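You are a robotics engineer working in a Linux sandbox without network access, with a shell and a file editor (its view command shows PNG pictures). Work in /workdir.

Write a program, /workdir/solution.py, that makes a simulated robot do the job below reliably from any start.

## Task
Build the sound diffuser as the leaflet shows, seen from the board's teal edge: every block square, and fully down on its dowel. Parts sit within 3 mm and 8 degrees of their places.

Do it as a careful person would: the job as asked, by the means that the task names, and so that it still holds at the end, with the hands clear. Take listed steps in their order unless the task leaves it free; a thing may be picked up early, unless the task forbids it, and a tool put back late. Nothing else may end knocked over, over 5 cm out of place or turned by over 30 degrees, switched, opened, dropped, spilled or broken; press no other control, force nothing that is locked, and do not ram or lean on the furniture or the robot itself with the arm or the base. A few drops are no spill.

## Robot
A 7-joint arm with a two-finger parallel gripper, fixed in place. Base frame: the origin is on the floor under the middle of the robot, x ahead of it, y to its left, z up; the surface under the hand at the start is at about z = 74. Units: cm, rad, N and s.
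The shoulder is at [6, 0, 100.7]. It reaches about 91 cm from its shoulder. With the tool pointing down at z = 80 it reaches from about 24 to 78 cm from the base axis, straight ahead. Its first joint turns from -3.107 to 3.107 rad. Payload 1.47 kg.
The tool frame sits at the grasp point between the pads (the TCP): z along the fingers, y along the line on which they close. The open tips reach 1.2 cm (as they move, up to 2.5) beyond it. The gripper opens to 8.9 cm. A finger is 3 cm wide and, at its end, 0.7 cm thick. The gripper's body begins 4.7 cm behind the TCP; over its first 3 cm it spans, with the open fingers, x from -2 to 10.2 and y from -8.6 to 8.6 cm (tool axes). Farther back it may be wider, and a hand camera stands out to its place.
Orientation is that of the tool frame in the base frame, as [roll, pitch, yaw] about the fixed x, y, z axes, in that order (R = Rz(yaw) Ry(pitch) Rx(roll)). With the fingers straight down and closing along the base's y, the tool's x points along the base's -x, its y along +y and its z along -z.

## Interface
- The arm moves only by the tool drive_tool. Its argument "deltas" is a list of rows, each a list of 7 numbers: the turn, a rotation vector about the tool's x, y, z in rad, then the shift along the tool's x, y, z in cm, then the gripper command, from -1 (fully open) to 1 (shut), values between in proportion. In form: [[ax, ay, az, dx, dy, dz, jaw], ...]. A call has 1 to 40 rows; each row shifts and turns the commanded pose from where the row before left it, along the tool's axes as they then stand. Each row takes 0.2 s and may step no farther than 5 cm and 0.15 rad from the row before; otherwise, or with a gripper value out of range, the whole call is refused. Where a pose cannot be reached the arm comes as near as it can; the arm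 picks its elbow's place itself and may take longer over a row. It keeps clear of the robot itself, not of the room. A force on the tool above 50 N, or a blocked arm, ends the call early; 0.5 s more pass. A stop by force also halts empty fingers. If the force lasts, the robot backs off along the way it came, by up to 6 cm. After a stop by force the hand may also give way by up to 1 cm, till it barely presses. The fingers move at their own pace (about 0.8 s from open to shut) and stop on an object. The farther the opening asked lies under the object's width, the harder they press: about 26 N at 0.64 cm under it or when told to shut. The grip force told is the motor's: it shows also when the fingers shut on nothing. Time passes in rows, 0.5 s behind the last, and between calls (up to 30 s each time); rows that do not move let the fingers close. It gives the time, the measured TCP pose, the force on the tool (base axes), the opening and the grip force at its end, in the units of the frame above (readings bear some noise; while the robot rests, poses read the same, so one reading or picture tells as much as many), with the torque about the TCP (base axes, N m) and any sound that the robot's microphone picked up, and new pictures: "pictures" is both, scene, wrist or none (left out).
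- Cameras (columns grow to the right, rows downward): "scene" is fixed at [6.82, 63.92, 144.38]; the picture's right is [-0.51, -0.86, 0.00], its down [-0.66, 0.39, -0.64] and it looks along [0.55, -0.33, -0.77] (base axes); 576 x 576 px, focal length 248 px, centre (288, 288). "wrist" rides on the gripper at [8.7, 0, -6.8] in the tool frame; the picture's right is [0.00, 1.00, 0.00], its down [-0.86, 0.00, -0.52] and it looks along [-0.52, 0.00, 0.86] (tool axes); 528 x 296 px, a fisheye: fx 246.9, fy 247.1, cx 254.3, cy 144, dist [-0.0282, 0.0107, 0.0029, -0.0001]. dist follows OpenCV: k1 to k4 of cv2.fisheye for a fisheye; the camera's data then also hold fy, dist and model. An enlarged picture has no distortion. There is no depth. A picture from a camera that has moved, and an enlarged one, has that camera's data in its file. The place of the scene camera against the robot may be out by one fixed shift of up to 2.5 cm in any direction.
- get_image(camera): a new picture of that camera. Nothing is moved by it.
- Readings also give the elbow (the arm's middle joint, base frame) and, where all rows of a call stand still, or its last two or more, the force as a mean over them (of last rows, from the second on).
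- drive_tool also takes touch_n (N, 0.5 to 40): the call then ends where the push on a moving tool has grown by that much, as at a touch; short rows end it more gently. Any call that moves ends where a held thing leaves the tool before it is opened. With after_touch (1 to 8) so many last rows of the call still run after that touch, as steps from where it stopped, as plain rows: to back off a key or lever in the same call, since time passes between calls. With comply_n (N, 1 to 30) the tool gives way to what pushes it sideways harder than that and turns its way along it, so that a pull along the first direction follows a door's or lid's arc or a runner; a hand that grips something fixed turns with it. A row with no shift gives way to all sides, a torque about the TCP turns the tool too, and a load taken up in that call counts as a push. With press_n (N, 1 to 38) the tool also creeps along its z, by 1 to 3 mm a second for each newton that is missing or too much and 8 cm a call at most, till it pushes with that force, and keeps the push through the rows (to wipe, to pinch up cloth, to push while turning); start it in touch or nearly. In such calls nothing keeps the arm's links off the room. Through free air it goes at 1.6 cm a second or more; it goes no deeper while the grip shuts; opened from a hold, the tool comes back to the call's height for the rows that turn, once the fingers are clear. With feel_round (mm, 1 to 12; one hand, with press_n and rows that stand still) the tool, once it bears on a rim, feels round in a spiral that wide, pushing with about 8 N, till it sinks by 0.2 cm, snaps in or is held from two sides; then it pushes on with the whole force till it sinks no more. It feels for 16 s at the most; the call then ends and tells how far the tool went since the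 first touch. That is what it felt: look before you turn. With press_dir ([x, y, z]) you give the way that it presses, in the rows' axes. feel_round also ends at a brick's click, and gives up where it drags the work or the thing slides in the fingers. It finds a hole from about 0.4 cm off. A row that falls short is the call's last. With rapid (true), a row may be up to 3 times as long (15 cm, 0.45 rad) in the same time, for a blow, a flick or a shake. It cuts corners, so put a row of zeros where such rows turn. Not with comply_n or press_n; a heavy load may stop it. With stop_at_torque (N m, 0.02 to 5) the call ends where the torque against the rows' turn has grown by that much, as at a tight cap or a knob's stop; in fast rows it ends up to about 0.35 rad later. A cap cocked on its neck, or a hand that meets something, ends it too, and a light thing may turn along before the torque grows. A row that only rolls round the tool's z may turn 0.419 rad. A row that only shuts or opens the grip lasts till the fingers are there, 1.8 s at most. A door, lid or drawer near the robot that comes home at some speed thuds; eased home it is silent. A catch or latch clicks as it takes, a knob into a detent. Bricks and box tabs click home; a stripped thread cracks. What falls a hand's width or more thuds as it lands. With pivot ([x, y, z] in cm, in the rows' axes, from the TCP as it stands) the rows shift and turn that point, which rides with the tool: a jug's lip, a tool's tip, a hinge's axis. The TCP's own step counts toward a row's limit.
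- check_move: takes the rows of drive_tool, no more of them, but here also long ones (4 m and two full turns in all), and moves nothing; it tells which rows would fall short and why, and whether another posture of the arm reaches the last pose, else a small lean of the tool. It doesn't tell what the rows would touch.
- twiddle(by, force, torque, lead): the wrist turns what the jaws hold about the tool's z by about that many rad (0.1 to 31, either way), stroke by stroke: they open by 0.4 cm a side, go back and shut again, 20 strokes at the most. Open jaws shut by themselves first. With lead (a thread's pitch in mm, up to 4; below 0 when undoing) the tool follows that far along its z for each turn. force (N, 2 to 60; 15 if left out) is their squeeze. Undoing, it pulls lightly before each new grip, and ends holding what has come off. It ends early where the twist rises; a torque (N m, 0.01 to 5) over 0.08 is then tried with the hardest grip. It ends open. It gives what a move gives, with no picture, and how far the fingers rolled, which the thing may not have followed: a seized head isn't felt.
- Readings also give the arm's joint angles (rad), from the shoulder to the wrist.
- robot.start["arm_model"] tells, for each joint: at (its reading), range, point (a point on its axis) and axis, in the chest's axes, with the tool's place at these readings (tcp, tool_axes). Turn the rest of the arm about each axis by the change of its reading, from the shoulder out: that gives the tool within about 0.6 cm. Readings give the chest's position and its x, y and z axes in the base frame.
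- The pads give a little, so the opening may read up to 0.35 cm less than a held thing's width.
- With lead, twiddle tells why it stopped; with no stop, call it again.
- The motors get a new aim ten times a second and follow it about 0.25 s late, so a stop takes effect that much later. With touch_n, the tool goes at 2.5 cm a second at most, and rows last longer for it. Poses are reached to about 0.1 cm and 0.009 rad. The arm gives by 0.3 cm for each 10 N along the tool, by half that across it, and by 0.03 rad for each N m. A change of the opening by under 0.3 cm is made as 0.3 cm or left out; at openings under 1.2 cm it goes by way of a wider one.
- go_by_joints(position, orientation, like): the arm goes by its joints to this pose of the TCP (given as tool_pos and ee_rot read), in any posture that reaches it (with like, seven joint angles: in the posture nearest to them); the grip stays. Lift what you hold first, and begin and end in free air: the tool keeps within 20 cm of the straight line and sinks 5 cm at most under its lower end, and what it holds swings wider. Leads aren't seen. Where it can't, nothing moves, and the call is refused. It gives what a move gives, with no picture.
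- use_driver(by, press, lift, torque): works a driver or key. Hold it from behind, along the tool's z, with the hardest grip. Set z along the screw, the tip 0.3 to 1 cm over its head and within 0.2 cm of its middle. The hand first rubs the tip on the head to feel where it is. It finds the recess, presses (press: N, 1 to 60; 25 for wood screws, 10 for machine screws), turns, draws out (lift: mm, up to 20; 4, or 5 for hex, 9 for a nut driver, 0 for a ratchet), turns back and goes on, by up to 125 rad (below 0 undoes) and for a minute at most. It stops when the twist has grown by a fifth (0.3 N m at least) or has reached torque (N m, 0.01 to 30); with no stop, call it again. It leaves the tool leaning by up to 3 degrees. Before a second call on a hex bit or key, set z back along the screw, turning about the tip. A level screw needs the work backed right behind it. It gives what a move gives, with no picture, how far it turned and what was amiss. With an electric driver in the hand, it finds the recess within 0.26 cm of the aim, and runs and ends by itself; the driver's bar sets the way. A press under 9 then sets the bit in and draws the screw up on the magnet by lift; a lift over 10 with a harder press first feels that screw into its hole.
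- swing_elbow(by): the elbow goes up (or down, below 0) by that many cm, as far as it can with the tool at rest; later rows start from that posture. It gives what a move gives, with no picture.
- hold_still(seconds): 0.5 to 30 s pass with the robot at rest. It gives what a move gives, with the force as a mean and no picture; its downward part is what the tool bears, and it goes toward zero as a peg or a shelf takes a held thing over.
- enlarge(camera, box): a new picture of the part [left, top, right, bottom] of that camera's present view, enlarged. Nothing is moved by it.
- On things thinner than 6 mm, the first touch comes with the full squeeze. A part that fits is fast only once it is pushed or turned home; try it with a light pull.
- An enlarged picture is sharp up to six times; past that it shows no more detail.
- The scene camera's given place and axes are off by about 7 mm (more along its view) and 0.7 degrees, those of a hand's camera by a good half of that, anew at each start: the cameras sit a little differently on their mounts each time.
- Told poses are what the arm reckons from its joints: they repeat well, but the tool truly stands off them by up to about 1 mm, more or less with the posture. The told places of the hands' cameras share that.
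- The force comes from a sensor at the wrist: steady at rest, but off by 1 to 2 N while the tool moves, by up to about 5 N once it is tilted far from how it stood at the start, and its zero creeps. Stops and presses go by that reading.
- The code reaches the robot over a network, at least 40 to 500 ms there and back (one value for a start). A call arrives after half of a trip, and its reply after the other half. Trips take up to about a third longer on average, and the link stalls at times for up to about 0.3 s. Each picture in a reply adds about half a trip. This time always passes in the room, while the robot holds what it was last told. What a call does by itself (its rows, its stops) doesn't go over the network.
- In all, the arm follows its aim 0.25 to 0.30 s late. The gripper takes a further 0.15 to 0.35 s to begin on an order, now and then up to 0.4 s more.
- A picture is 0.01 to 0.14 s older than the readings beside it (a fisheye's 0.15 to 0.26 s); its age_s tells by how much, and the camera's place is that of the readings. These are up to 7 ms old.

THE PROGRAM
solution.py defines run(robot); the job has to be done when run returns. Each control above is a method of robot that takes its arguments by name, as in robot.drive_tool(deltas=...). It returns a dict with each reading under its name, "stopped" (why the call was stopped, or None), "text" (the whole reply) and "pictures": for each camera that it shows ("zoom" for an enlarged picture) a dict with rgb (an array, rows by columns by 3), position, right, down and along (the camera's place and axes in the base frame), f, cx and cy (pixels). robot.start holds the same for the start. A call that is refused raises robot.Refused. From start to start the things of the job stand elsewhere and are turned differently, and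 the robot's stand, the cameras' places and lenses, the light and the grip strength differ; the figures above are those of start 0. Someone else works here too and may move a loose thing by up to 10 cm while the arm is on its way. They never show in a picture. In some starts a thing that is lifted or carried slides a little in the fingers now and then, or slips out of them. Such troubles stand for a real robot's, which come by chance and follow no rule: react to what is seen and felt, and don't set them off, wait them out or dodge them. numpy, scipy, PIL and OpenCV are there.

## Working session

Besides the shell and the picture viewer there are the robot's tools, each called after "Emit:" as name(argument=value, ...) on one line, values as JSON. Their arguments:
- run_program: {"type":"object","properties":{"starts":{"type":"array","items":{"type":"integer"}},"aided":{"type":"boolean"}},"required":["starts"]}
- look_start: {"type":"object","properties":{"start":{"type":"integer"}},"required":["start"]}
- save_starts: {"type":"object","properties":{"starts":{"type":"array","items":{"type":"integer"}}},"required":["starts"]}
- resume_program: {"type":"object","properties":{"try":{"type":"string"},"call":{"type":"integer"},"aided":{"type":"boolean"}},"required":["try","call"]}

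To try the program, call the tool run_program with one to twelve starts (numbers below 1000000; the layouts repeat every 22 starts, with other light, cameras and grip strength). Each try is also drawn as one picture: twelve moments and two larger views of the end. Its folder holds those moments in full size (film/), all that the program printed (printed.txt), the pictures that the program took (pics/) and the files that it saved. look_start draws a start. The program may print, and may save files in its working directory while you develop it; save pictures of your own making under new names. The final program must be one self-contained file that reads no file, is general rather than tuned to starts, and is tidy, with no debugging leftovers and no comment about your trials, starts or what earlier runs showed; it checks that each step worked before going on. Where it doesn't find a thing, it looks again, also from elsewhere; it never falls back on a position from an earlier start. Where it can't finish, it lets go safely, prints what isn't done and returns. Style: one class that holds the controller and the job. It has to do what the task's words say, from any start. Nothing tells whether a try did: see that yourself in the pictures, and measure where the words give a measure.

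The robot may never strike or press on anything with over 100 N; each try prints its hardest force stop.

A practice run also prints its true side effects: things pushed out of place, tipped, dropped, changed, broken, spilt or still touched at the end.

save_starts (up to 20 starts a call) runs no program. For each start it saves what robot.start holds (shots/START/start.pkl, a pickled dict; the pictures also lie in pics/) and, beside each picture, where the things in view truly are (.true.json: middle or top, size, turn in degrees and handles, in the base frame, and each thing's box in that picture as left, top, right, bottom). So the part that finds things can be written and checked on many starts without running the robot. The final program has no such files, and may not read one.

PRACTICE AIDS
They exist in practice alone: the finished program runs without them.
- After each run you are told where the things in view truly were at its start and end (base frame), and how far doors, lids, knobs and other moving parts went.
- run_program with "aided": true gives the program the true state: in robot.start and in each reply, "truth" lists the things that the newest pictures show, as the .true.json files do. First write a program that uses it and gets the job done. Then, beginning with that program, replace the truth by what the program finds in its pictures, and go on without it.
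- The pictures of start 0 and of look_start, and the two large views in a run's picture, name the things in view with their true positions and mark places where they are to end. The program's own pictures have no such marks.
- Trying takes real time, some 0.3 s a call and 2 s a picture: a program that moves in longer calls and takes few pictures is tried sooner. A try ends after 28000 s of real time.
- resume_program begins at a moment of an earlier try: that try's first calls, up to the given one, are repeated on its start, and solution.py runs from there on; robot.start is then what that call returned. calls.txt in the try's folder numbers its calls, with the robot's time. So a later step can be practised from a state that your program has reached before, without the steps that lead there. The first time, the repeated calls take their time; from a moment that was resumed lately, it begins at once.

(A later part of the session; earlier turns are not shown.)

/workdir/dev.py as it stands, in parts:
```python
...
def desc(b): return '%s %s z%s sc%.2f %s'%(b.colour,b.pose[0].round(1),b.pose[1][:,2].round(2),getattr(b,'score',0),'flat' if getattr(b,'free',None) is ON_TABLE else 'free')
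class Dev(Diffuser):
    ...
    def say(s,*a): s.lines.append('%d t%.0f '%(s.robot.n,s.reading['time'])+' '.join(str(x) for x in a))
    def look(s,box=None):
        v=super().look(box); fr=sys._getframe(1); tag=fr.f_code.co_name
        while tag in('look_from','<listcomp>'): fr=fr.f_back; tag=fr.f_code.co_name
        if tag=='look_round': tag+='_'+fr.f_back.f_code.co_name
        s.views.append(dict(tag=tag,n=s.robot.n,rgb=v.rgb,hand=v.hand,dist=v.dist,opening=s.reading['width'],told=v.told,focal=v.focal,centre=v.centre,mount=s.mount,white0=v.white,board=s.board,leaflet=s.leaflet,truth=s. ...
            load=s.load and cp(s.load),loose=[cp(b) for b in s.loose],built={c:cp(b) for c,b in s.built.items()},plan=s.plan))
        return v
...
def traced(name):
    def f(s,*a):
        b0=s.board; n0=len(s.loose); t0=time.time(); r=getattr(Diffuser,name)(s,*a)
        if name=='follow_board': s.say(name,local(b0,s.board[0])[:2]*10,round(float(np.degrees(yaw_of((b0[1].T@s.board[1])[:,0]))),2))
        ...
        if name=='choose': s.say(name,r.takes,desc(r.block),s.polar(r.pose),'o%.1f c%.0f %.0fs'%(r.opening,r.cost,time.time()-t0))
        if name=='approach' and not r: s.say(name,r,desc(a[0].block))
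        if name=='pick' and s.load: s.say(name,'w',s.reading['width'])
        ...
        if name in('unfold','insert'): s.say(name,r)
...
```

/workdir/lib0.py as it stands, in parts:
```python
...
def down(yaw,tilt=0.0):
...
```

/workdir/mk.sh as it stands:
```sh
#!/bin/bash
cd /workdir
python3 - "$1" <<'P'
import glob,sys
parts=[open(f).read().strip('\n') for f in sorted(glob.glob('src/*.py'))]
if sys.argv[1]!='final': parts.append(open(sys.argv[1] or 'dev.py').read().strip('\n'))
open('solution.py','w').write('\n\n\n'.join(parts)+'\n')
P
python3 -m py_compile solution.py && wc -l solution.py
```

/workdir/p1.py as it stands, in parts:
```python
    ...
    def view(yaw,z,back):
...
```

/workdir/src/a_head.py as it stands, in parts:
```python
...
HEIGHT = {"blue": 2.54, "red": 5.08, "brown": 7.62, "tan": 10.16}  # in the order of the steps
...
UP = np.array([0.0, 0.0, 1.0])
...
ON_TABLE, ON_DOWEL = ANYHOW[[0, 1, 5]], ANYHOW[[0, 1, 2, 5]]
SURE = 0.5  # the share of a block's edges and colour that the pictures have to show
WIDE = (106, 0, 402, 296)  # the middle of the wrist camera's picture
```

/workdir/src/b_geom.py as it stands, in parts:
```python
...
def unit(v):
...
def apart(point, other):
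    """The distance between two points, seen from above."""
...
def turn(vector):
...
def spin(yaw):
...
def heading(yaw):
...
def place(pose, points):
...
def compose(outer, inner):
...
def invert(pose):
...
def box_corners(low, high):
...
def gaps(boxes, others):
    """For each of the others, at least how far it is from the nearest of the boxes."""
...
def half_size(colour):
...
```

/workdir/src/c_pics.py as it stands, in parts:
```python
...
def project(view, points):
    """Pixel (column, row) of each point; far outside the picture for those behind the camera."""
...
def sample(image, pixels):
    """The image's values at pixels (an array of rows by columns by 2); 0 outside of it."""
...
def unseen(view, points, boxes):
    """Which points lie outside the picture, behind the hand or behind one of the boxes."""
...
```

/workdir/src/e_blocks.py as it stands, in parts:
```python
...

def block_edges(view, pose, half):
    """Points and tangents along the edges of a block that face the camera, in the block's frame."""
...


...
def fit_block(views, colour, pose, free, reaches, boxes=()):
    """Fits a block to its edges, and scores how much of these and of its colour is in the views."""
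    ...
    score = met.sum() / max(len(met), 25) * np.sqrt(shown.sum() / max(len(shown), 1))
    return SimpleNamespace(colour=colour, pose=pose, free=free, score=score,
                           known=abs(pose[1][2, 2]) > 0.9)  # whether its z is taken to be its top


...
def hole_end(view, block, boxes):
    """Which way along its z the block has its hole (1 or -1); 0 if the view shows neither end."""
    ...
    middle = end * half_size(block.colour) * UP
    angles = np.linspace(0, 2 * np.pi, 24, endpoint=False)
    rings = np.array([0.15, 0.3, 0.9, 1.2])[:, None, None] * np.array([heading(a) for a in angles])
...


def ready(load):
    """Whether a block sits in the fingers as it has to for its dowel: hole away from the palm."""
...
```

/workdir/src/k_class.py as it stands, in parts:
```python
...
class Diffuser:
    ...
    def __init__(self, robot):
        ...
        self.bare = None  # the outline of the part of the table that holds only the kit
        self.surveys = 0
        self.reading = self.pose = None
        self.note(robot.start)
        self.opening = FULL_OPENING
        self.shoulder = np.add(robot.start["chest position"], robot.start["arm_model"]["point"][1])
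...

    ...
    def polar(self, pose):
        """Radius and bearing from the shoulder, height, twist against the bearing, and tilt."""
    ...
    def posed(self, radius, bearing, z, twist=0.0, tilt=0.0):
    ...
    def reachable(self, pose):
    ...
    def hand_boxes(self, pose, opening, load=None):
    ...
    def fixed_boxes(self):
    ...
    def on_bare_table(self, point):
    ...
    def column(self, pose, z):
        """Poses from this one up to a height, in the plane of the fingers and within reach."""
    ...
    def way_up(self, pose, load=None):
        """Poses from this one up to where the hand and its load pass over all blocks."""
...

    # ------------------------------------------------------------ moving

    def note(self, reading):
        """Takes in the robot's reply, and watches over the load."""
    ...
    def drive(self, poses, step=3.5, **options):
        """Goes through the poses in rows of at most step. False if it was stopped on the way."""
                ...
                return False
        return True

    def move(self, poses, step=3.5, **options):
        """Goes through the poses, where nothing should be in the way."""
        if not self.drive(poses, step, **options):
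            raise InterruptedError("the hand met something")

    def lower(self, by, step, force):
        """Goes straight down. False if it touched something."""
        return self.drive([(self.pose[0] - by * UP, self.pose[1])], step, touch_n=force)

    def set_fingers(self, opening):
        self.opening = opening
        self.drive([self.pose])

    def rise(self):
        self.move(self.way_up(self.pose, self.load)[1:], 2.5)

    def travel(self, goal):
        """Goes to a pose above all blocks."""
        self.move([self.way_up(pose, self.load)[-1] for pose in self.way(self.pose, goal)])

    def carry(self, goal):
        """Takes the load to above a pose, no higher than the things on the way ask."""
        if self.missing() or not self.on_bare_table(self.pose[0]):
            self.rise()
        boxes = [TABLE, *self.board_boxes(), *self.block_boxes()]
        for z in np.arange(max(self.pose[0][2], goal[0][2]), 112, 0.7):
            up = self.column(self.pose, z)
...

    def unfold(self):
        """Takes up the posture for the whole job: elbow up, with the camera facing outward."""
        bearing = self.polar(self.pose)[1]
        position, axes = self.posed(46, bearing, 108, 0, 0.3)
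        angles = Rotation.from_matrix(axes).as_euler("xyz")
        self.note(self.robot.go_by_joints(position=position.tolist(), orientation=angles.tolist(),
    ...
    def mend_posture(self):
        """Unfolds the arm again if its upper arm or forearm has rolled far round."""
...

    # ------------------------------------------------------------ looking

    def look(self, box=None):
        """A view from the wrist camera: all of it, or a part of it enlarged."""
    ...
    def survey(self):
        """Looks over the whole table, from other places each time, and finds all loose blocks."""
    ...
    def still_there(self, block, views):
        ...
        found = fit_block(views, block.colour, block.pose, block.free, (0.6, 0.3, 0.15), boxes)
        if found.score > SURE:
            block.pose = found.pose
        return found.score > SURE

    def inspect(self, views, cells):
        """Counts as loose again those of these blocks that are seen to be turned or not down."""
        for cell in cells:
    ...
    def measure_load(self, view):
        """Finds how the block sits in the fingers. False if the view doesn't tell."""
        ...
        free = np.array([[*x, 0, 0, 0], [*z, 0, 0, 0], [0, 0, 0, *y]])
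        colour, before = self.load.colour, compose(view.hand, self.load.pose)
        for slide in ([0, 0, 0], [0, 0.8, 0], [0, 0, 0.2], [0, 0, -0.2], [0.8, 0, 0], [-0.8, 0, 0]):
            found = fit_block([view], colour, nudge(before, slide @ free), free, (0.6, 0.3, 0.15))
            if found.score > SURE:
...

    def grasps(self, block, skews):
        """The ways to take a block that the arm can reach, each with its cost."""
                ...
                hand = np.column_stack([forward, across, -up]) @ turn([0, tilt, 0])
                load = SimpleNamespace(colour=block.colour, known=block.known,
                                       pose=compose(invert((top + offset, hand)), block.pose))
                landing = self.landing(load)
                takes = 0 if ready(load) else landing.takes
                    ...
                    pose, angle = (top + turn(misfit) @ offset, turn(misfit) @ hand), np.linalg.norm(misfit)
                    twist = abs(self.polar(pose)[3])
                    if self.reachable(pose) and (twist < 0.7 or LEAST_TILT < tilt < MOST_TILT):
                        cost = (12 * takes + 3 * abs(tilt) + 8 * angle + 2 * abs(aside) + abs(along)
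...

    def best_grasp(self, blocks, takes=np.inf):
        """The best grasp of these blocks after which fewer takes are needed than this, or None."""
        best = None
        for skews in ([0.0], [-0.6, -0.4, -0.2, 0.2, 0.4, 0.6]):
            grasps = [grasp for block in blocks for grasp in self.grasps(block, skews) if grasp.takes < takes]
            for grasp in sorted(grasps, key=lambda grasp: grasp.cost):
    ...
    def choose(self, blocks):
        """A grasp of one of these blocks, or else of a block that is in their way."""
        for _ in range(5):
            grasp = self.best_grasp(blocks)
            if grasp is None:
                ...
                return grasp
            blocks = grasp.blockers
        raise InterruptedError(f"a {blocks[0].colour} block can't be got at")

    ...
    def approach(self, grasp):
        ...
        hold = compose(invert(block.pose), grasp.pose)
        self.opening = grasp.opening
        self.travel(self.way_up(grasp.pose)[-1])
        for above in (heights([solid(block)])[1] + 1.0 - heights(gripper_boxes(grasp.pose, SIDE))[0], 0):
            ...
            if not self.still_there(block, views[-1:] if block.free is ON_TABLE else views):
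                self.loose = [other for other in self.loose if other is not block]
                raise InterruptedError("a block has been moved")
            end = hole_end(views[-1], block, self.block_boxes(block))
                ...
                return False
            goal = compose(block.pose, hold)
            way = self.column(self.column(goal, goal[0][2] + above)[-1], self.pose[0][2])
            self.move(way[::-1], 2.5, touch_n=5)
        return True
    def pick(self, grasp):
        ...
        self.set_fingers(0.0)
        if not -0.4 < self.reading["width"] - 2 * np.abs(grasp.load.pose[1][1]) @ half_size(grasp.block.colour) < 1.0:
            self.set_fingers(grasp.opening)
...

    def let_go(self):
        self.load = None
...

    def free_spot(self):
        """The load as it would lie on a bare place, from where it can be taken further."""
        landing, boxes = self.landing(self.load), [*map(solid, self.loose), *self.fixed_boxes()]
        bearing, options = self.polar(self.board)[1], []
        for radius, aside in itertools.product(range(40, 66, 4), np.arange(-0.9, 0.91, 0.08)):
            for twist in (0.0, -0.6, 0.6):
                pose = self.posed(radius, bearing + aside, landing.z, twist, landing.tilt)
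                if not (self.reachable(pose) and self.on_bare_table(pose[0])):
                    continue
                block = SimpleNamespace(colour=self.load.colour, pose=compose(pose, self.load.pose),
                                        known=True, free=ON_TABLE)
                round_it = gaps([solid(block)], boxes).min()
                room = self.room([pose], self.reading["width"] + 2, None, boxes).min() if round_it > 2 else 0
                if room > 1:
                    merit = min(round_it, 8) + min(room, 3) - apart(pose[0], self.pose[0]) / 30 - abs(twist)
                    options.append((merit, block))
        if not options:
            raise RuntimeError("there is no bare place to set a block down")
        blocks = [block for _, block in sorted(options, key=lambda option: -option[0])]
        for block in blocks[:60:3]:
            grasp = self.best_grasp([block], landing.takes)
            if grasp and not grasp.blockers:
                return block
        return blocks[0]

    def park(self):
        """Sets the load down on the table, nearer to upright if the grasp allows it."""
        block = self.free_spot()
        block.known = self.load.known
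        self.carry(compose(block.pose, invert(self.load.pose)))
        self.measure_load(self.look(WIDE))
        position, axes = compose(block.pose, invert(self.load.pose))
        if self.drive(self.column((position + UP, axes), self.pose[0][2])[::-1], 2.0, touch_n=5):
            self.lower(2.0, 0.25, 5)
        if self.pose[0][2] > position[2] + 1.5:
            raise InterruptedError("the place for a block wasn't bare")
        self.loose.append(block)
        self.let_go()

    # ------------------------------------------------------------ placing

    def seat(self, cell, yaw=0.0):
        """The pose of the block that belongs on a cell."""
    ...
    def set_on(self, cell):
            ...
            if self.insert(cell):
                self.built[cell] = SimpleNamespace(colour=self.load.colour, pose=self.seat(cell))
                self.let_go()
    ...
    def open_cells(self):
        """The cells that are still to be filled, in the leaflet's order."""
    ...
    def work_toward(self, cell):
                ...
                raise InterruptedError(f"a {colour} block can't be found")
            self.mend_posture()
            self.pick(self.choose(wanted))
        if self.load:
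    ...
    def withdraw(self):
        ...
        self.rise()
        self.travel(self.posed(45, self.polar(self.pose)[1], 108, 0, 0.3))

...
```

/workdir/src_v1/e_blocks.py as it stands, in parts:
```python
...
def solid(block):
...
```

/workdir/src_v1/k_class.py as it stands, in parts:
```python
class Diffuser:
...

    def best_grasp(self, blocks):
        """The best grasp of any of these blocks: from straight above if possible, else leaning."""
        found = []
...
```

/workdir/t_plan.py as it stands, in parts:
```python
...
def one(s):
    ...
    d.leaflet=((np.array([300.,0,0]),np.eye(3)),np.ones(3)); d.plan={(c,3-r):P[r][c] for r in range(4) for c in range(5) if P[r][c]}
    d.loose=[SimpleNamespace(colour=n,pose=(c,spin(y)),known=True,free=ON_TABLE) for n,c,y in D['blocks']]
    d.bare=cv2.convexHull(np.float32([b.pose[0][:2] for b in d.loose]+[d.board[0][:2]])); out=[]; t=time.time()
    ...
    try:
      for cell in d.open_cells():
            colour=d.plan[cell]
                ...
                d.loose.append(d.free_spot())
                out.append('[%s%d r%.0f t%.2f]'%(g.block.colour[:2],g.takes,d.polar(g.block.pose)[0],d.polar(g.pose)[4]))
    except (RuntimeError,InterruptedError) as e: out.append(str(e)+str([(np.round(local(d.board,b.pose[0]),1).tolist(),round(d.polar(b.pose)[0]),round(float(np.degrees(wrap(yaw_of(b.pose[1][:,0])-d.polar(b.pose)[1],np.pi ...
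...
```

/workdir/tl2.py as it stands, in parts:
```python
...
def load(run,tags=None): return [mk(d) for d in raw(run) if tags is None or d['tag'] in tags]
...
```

```bash
cd /workdir && python3 - <<'P'
def sub(f,a,b):
    s=open(f).read(); assert a in s,(f,a); open(f,'w').write(s.replace(a,b))
def between(f,a,b,new):
    s=open(f).read(); i=s.index(a); j=s.index(b,i); open(f,'w').write(s[:i]+new+s[j:])
f='src/e_blocks.py'
between(f,'    angles = np.linspace(0, 2 * np.pi, 24','def ready','''    circle = np.array([heading(angle) for angle in np.arange(24) * np.pi / 12])
    points = place(block.pose, middle + np.array([0.1, 0.25, 0.8])[:, None, None] * circle)
    if unit(eye - middle)[2] * end < 0.22 or unseen(view, points.reshape(-1, 3), boxes).any():
        return 0
    light = np.log(sample(view.smooth, project(view, points)).sum(-1) + 12)
    view.hole = np.percentile(light[2], 15) - np.median(light[:2]), unit(eye - middle)[2]
    return end if np.percentile(light[2], 15) - np.median(light[:2]) > 0.25 else -end


''')
sub(f,'''    return SimpleNamespace(colour=colour, pose=pose, free=free, score=score,
                           known=abs(pose[1][2, 2]) > 0.9)  # whether its z is taken to be its top
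''','''    return new_block(colour, pose, free=free, score=score, known=abs(pose[1][2, 2]) > 0.9)
''')
sub(f,'def block_edges(','''def new_block(colour, pose, free=ON_TABLE, score=0.0, known=True, takes=np.inf):
    """A block, whose pose has z pointing away from its hole if that is known.

    free are the ways in which it could be off that pose, score is how well it was seen there,
    and takes is how often it was to be taken again when it was last set down.
    """
    return SimpleNamespace(colour=colour, pose=pose, free=free, score=score, known=known, takes=takes)


def block_edges(''')
f='src/k_class.py'
sub(f,'''        self.surveys = 0
''','''        self.surveys = 0
        self.reserved = []  # the room that a grasp needs for which blocks are being moved
        self.aim, self.vain = None, []  # the hand's pose at the table, and those that went amiss
''')
between(f,'    def move(self','    def lower','''    def move(self, poses, step=3.5, **options):
        """Goes through the poses, where nothing should be in the way."""
        if not self.drive(poses, step, **options):
            raise InterruptedError("the hand met something")
        if np.linalg.norm(self.pose[0] - poses[-1][0]) > 2.0:
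            self.by_joints(self.pose, self.reading["joint angles"])  # takes back what was asked
            raise InterruptedError("the arm fell short of a pose")

    def by_joints(self, pose, like):
        angles = Rotation.from_matrix(pose[1]).as_euler("xyz")
        self.note(self.robot.go_by_joints(position=pose[0].tolist(), orientation=angles.tolist(),
                                          like=[float(angle) for angle in like]))

''')
between(f,'    def travel(self','    def carry','''    def travel(self, goal):
        """Goes to a pose above all blocks; unfolds the arm first if it has rolled far round."""
        upper_arm, forearm = np.abs(self.reading["joint angles"])[[2, 4]]
        if upper_arm > 0.9 or forearm > 1.7:
            self.drive(self.high_way(self.home()))
            self.unfold()
        self.move(self.high_way(goal))

''')
between(f,'    def unfold(self','    # ------------------------------------------------------------ looking','''    def unfold(self):
        """Takes up the posture for the whole job: elbow up, with the camera facing outward."""
        self.by_joints(self.home(), [self.polar(self.pose)[1], 0, 0, 2.0, 0, 1.0, 0])

''')
sub(f,'''    # ------------------------------------------------------------ moving
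''','''    def high_way(self, goal):
        return [self.way_up(pose, self.load)[-1] for pose in self.way(self.pose, goal)]

    def home(self):
        """The nearest pose that is well clear of everything."""
        return self.posed(48, self.polar(self.pose)[1], 106, 0, 0.2)

    # ------------------------------------------------------------ moving
''')
sub(f,"            self.mend_posture()\n","")
sub(f,"        self.travel(self.posed(45, self.polar(self.pose)[1], 108, 0, 0.3))","        self.travel(self.home())")
between(f,'            if found.score > SURE:\n                pose, swing','                return True','''            if found.score > SURE:
                if np.linalg.norm(place(found.pose, corners) - place(before, corners), axis=1).max() < 0.28:
                    # It hasn't slid, so its height in the fingers is known better than it is seen.
                    found = fit_block([view], colour, before, free[:1], (0.3, 0.15))
                self.load.pose = compose(invert(view.hand), found.pose)
''')
sub(f,'''        colour, before = self.load.colour, compose(view.hand, self.load.pose)
''','''        colour, before = self.load.colour, compose(view.hand, self.load.pose)
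        corners = box_corners(-half_size(colour), half_size(colour))
''')
sub(f,'''                load = SimpleNamespace(colour=block.colour, known=block.known,
                                       pose=compose(invert((top + offset, hand)), block.pose))
''','''                load = new_block(block.colour, compose(invert((top + offset, hand)), block.pose),
                                 known=block.known)
''')
between(f,'                    twist = abs(self.polar(pose)[3])\n                    if self.reachable(pose) and (twist','                        yield','''                    if self.reachable(pose):
                        cost = (12 * takes + 150 * (takes >= block.takes) + self.awkwardness(pose) + 8 * angle
                                + 2 * abs(aside) + abs(along) + depths[depth] + 5 * (axis == 2))
''')
sub(f,'''    def grasps(self''','''    def awkwardness(self, pose):
        """A cost for a pose at the table: for its lean and twist, and for having failed before."""
        _, _, _, twist, tilt = np.abs(self.polar(pose))
        failures = sum(apart(pose[0], position) < 3 and np.abs(pose[1] - axes).max() < 0.25
                       for position, axes in self.vain)
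        return 3 * tilt + (0.3 + tilt) * twist + 6 * abs(pose[1][2, 1]) + 8 * failures

    def grasps(self''')
sub(f,'''    def best_grasp(self, blocks, takes=np.inf):
        """The best grasp of these blocks after which fewer takes are needed than this, or None."""''','''    def best_grasp(self, blocks):
        """The best grasp of any of these blocks, or None."""''')
sub(f,"for grasp in self.grasps(block, skews) if grasp.takes < takes]","for grasp in self.grasps(block, skews)]")
sub(f,'''        for _ in range(5):
            grasp = self.best_grasp(blocks)''','''        self.reserved = []
        for _ in range(5):
            grasp = self.best_grasp(blocks)''')
sub(f,'''            blocks = grasp.blockers
''','''            self.reserved += self.hand_boxes(grasp.pose, grasp.opening)
            blocks = grasp.blockers
''')
sub(f,'''            goal = compose(block.pose, hold)
            way = self.column(self.column(goal, goal[0][2] + above)[-1], self.pose[0][2])
''','''            self.aim = compose(block.pose, hold)
            way = self.column(self.column(self.aim, self.aim[0][2] + above)[-1], self.pose[0][2])
''')
sub(f,'''        self.opening = grasp.opening
        self.travel(''','''        self.opening, self.aim = grasp.opening, grasp.pose
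        self.travel(''')
sub(f,'''                self.loose = [other for other in self.loose if other is not block]
                raise InterruptedError("a block has been moved")''','''                self.loose, self.aim = [other for other in self.loose if other is not block], None
                raise InterruptedError("a block is not where it was")''')
between(f,'        if not -0.4 < self.reading["width"]','    def let_go','''        width = 2 * np.abs(grasp.load.pose[1][1]) @ half_size(grasp.block.colour)
        if not width - 0.4 < self.reading["width"] < min(width + 1.0, grasp.opening - 0.4):
            self.set_fingers(grasp.opening)
            raise InterruptedError("the fingers missed a block")
        self.loose = [other for other in self.loose if other is not grasp.block]
        shift, axes = compose(invert(self.pose), self.aim)
        pitch = Rotation.from_matrix(axes).as_rotvec() * [0, 1, 0]
        self.load, self.aim = grasp.load, None
        self.load.pose = compose((shift * [1, 0, 1], turn(pitch)), self.load.pose)

''')
between(f,'    def free_spot','    # ------------------------------------------------------------ placing','''    def free_spot(self):
        """The load as it would lie on a bare place, from where it can be taken further."""
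        landing, boxes = self.landing(self.load), [*map(solid, self.loose), *self.fixed_boxes()]
        bearing, options = self.polar(self.board)[1], []
        for radius, aside in itertools.product(range(36, 70, 4), np.arange(-1.0, 1.01, 0.08)):
            for twist in (0.0, -0.7, 0.7, -1.4, 1.4, -2.1, 2.1):
                pose = self.posed(radius, bearing + aside, landing.z, twist, landing.tilt)
                if not (self.on_bare_table(pose[0]) and self.reachable(pose)):
                    continue
                block = new_block(self.load.colour, compose(pose, self.load.pose), takes=landing.takes)
                round_it = gaps([solid(block)], boxes + self.reserved).min()
                room = self.room([pose], self.reading["width"] + 2, None, boxes).min() if round_it > 2 else 0
                if room > 1:
                    cost = apart(pose[0], self.pose[0]) / 15 + self.awkwardness(pose)
                    options.append((cost - min(round_it, 8) - min(room, 3), block))
        if not options:
            raise RuntimeError("there is no bare place to set a block down")
        tried = []
        for _, block in sorted(options, key=lambda option: option[0]):
            if len(tried) < 10 and all(apart(block.pose[0], other.pose[0]) > 5 for other in tried):
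                grasp = self.best_grasp([block])
                if grasp and grasp.takes < block.takes and not grasp.blockers:
                    return block
                tried.append(block)
        return tried[0]

    def park(self):
        """Sets the load down on the table, nearer to upright if the grasp allows it."""
        block = self.free_spot()
        block.known, self.aim = self.load.known, compose(block.pose, invert(self.load.pose))
        self.carry(self.aim)
        self.measure_load(self.look(WIDE))
        position, axes = compose(block.pose, invert(self.load.pose))
        if self.drive(self.column((position + UP, axes), self.pose[0][2])[::-1], 2.0, touch_n=5):
            self.lower(2.0, 0.25, 5)
        if self.pose[0][2] > position[2] + 1.5:
            raise InterruptedError("the place for a block wasn't bare")
        self.loose.append(block)
        self.aim = None
        self.let_go()

''')
sub(f,"self.built[cell] = SimpleNamespace(colour=self.load.colour, pose=self.seat(cell))","self.built[cell] = new_block(self.load.colour, self.seat(cell))")
sub(f,'''        self.rise()
        self.survey()
''','''        if self.aim:
            self.vain.append(self.aim)
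        self.aim = None
        self.rise()
        self.survey()
''')
sub('t_plan.py',"SimpleNamespace(colour=n,pose=(c,spin(y)),known=True,free=ON_TABLE)","new_block(n,(c,spin(y)))")
sub('t_plan.py',"out.append('[%s%d r%.0f t%.2f]'%(g.block.colour[:2],g.takes,d.polar(g.block.pose)[0],d.polar(g.pose)[4]))","out.append('[%s%d r%.0f t%.1f w%.1f]'%(g.block.colour[:2],g.takes,d.polar(g.block.pose)[0],d.polar(g.pose)[4],d.polar(g.pose)[3]) if g.block.pose[1][2,2]<.9 else 'p')")
sub('t_plan.py',"for cell in d.open_cells():","for cell in [c for c in d.open_cells() if len(sys.argv)<2 or HEIGHT[d.plan[c]]<=HEIGHT[sys.argv[1]]]:")
sub('dev.py',"if name=='approach' and not r: s.say(name,r,desc(a[0].block))","if name=='approach' and not r: s.say(name,r,desc(a[0].block),np.array(getattr(s.last,'hole',0)))")
sub('dev.py',"        if tag=='look_round'","        s.last=v\n        if tag=='look_round'")
P
export OMP_NUM_THREADS=1 OPENBLAS_NUM_THREADS=1; time python3 t_plan.py blue down | cut -c1-230;  cat > t_h.py <<'E'
from tl2 import *
R=[]
for run in sys.argv[1:]:
  for v in load(run,('approach','pick')):
    if not v.loose: continue
    bl=[new_block(b.colour,b.pose,getattr(b,'free',ON_TABLE)) for b in v.loose]
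    b=min(bl,key=lambda b:apart(b.pose[0],v.hand[0])); 
    f=fit_block([v],b.colour,b.pose,ON_TABLE,(.6,.3,.15))
    if f.score>.5 and hole_end(v,f,[]): R.append((round(float(v.hole[0]),2),round(float(v.hole[1]),2),run,v.n,b.colour))
R.sort(reverse=True); print(len(R),R[:14])
E
python3 t_h.py 009 010_start0 010_start6 010_start14 013_start0 013_start19
```

```text
0 ..p.Bp[bl3 r81 t0.5 w-0.2][bl2 r56 t-0.5 w1.7][bl1 r58 t-0.5 w-0.5]q 13

2 ...[bl2 r38 t-0.5 w0.3][bl1 r42 t-0.5 w-0.6]. 4
3 .q.[bl2 r69 t-0.5 w-2.5][bl1 r46 t-0.5 w-0.4]. 6
4 ..p.[bl3 r60 t0.1 w-1.1][bl2 r64 t-0.5 w1.1][bl1 r46 t-0.5 w0.0]. 9
5 ..p.[bl2 r61 t-0.5 w0.8][bl1 r50 t-0.5 w0.0]. 5
6 ..p.[bl3 r66 t0.0 w-0.2][bl2 r64 t-0.5 w2.3][bl1 r38 t-0.5 w0.6]. 8
7 ...[bl3 r74 t0.3 w0.6][bl2 r52 t-0.5 w-1.5][bl1 r52 t-0.5 w1.1]. 9
8 ...[bl2 r42 t-0.5 w1.0][bl1 r46 t-0.5 w0.0]. 4
9 ...[bl3 r68 t0.0 w-0.4][bl2 r64 t-0.5 w1.5][bl1 r64 t-0.5 w-1.5]. 7
10 ...[bl2 r64 t-0.5 w1.7][bl1 r64 t-0.5 w-1.3]. 10
11 ..p.[bl2 r49 t1.1 w-0.4][bl1 r39 t-0.5 w2.4]. 5
12 ...[bl3 r78 t0.3 w0.3][bl2 r68 t-0.5 w1.6][bl1 r46 t-0.5 w0.0]. 5
13 ...[bl2 r67 t-0.5 w-2.0][bl1 r46 t-0.5 w-0.6]. 4
14 ..[bl2 r58 t-0.5 w1.2]p.[bl1 r58 t-0.5 w-1.0]. 8
15 ...[bl2 r70 t-0.5 w1.6][bl1 r56 t-0.5 w1.3]. 5
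16 ..p.[bl3 r38 t0.0 w-1.4][bl2 r36 t-0.5 w-0.7][bl1 r38 t-0.5 w-0.6]. 7
17 ..q[bl2 r62 t-0.5 w-1.2][bl1 r38 t-0.5 w0.4]. 7
18 ...[bl3 r55 t0.0 w1.7][bl2 r36 t-0.5 w1.7][bl1 r38 t-0.5 w-0.6]. 6
19 ...[bl2 r63 t-0.5 w1.3][bl1 r55 t-0.5 w-2.2]. 7
20 q.p.[bl2 r67 t-0.5 w2.3][bl1 r42 t-0.5 w0.1]. 7
21 ...[bl2 r68 t-0.5 w-1.8][bl1 r38 t-0.5 w0.6]. 7
180 [(2.32, 0.97, '013_start19', 307, 'blue'), (2.17, -0.97, '013_start19', 311, 'blue'), (2.0, -0.97, '013_start19', 251, 'blue'), (1.91, 0.91, '013_start19', 247, 'blue'), (1.23, -0.8, '013_start19', 328, 'blue'), (1.18, -0.4, '013_start19', 331, 'blue'), (1.08, -0.9, '013_start19', 314, 'blue'), (0.07, 0.76, '013_start19', 707, 'red'), (0.07, 0.76, '013_start19', 603, 'red'), (0.06, 0.76, '013_start19', 519, 'red'), (0.05, 0.86, '013_start0', 97, 'blue'), (0.05, 0.76, '013_start19', 746, 'red'), (0.04, 0.79, '013_start0', 185, 'blue'), (0.04, 0.76, '013_start19', 681, 'red')]
real	1m13.608s
user	2m21.279s
sys	0m1.759s
```

```bash
cd /workdir && sed -i 's/np.median(light\[:2\]) > 0.25 else/np.median(light[:2]) > 0.4 else/' src/e_blocks.py && ./mk.sh
```

```text
1519 solution.py
```

Emit:
run_program(starts=[0,19])

```text
start 0: the program ran to its end; ended at 1503 s after 840 calls; force stops 0; side effects: none; picture: runs/014_start0/film.png
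truly, at the start (base frame, cm): medium diffuser block middle [27.5, 48.9, 77.8], turned 46.0 degrees; short diffuser block middle [24.5, 78.5, 75.3], turned -23.0 degrees; tall diffuser block middle [26.6, 70.9, 79.1], turned 45.0 degrees; low diffuser block middle [63.3, 1.2, 76.5], turned -136.0 degrees; medium diffuser block middle [40.7, 63.0, 77.8], turned -89.0 degrees; low diffuser block middle [71.1, 28.9, 76.5], turned 151.0 degrees; tall diffuser block middle [73.2, 8.9, 79.1], turned 167.0 degrees; medium diffuser block middle [52.9, 20.9, 77.8], turned 22.0 degrees; short diffuser block middle [64.2, 44.4, 75.3], turned 122.0 degrees; medium diffuser block middle [25.5, 62.2, 77.8], turned 130.0 degrees; low diffuser block middle [44.6, 19.4, 76.5], turned -67.0 degrees; short diffuser block middle [34.8, 31.8, 75.3], turned 145.0 degrees; tall diffuser block middle [60.9, 30.1, 79.1], turned 29.0 degrees; tall diffuser block middle [24.8, 38.0, 79.1], turned 132.0 degrees; low diffuser block middle [54.2, 54.8, 76.5], turned -131.0 degrees; short diffuser block middle [16.9, 57.3, 75.3], turned 167.0 degrees
truly, at the end (base frame, cm): medium diffuser block middle [17.0, 47.0, 76.0], turned 168.0 degrees; short diffuser block middle [41.7, 35.9, 76.8], turned -45.0 degrees; tall diffuser block middle [16.1, 55.4, 79.1], turned 80.0 degrees; low diffuser block middle [38.7, 38.9, 78.0], turned 45.0 degrees; medium diffuser block middle [40.7, 63.0, 77.8], turned -89.0 degrees; low diffuser block middle [44.6, 38.8, 78.0], turned -135.0 degrees; tall diffuser block middle [73.2, 8.9, 79.1], turned 167.0 degrees; medium diffuser block middle [44.6, 50.6, 79.3], turned 45.0 degrees; short diffuser block middle [47.6, 35.9, 76.8], turned 45.0 degrees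; medium diffuser block middle [25.5, 62.2, 77.8], turned 130.0 degrees; low diffuser block middle [53.4, 41.8, 78.0], turned -45.0 degrees; short diffuser block middle [53.4, 35.9, 76.8], turned -136.0 degrees; tall diffuser block middle [60.9, 30.1, 79.1], turned 29.0 degrees; tall diffuser block middle [24.8, 38.0, 79.1], turned 132.0 degrees; low diffuser block middle [47.6, 30.0, 78.0], turned -135.0 degrees; short diffuser block middle [47.6, 47.7, 76.8], turned 135.0 degrees
Looking again: a block slipped out of the fingers.
Looking again: a block slipped out of the fingers.
Looking again: a block slipped out of the fingers.
Looking again: a blue block can't be got at.
Looking again: a blue block can't be got at.
Looking again: a blue block can't be got at.
Looking again: a blue block can't be got at.
Looking again: a blue block can't be got at.
Looking again: a blue block can't be got at.
Not finished: a blue block can't be got at. Blocks not on their dowels: blue, brown, brown, brown, tan, tan, tan, tan.
built 9 calls 840 pics 192 t 1503.1

start 19: the program ran to its end; ended at 1424 s after 837 calls; force stops 0; side effects: none; picture: runs/014_start19/film.png
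truly, at the start (base frame, cm): medium diffuser block middle [21.6, 73.4, 77.8], turned -145.0 degrees; short diffuser block middle [10.0, 62.6, 75.3], turned -110.0 degrees; tall diffuser block middle [24.5, 59.5, 79.1], turned -34.0 degrees; low diffuser block middle [55.3, 14.6, 76.5], turned -116.0 degrees; medium diffuser block middle [23.8, 36.5, 77.8], turned -59.0 degrees; low diffuser block middle [65.8, 33.0, 76.5], turned 101.0 degrees; tall diffuser block middle [65.5, 16.3, 79.1], turned 127.0 degrees; medium diffuser block middle [74.7, 8.9, 77.8], turned -30.0 degrees; short diffuser block middle [57.8, 23.8, 75.3], turned 170.0 degrees; medium diffuser block middle [17.1, 42.6, 77.8], turned -103.0 degrees; low diffuser block middle [60.9, 45.3, 76.5], turned 171.0 degrees; short diffuser block middle [28.0, 49.3, 75.3], turned 98.0 degrees; tall diffuser block middle [76.6, 21.6, 79.1], turned 109.0 degrees; tall diffuser block middle [32.3, 64.6, 79.1], turned -78.0 degrees; low diffuser block middle [25.8, 81.1, 76.5], turned -98.0 degrees; short diffuser block middle [41.7, 22.8, 75.3], turned 167.0 degrees
truly, at the end (base frame, cm): medium diffuser block middle [41.6, 41.9, 79.3], turned -135.0 degrees; short diffuser block middle [47.5, 47.7, 76.8], turned -135.0 degrees; tall diffuser block middle [27.3, 64.6, 76.0], turned -18.0 degrees; low diffuser block middle [53.4, 41.9, 78.0], turned -135.0 degrees; medium diffuser block middle [56.3, 38.9, 79.3], turned -45.0 degrees; low diffuser block middle [41.6, 47.7, 78.0], turned 135.0 degrees; tall diffuser block middle [65.5, 16.3, 79.1], turned 127.0 degrees; medium diffuser block middle [50.4, 38.9, 79.3], turned 45.0 degrees; short diffuser block middle [41.6, 36.0, 76.8], turned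 45.0 degrees; medium diffuser block middle [44.5, 50.7, 79.3], turned -135.0 degrees; low diffuser block middle [38.7, 38.9, 78.0], turned -135.0 degrees; short diffuser block middle [53.3, 36.0, 76.8], turned 135.0 degrees; tall diffuser block middle [76.6, 21.6, 79.1], turned 109.0 degrees; tall diffuser block middle [39.2, 65.3, 76.0], turned -87.0 degrees; low diffuser block middle [47.5, 30.1, 78.0], turned -135.0 degrees; short diffuser block middle [47.5, 36.0, 76.8], turned 135.0 degrees
Looking again: a block slipped out of the fingers.
Looking again: a block slipped out of the fingers.
Looking again: a block slipped out of the fingers.
Looking again: the arm fell short of a pose.
Looking again: a blue block can't be got at.
Looking again: a blue block can't be got at.
Looking again: a blue block can't be got at.
Looking again: a blue block can't be got at.
Looking again: a blue block can't be got at.
Not finished: a blue block can't be got at. Blocks not on their dowels: blue, tan, tan, tan, tan.
built 12 calls 837 pics 194 t 1424.1
```

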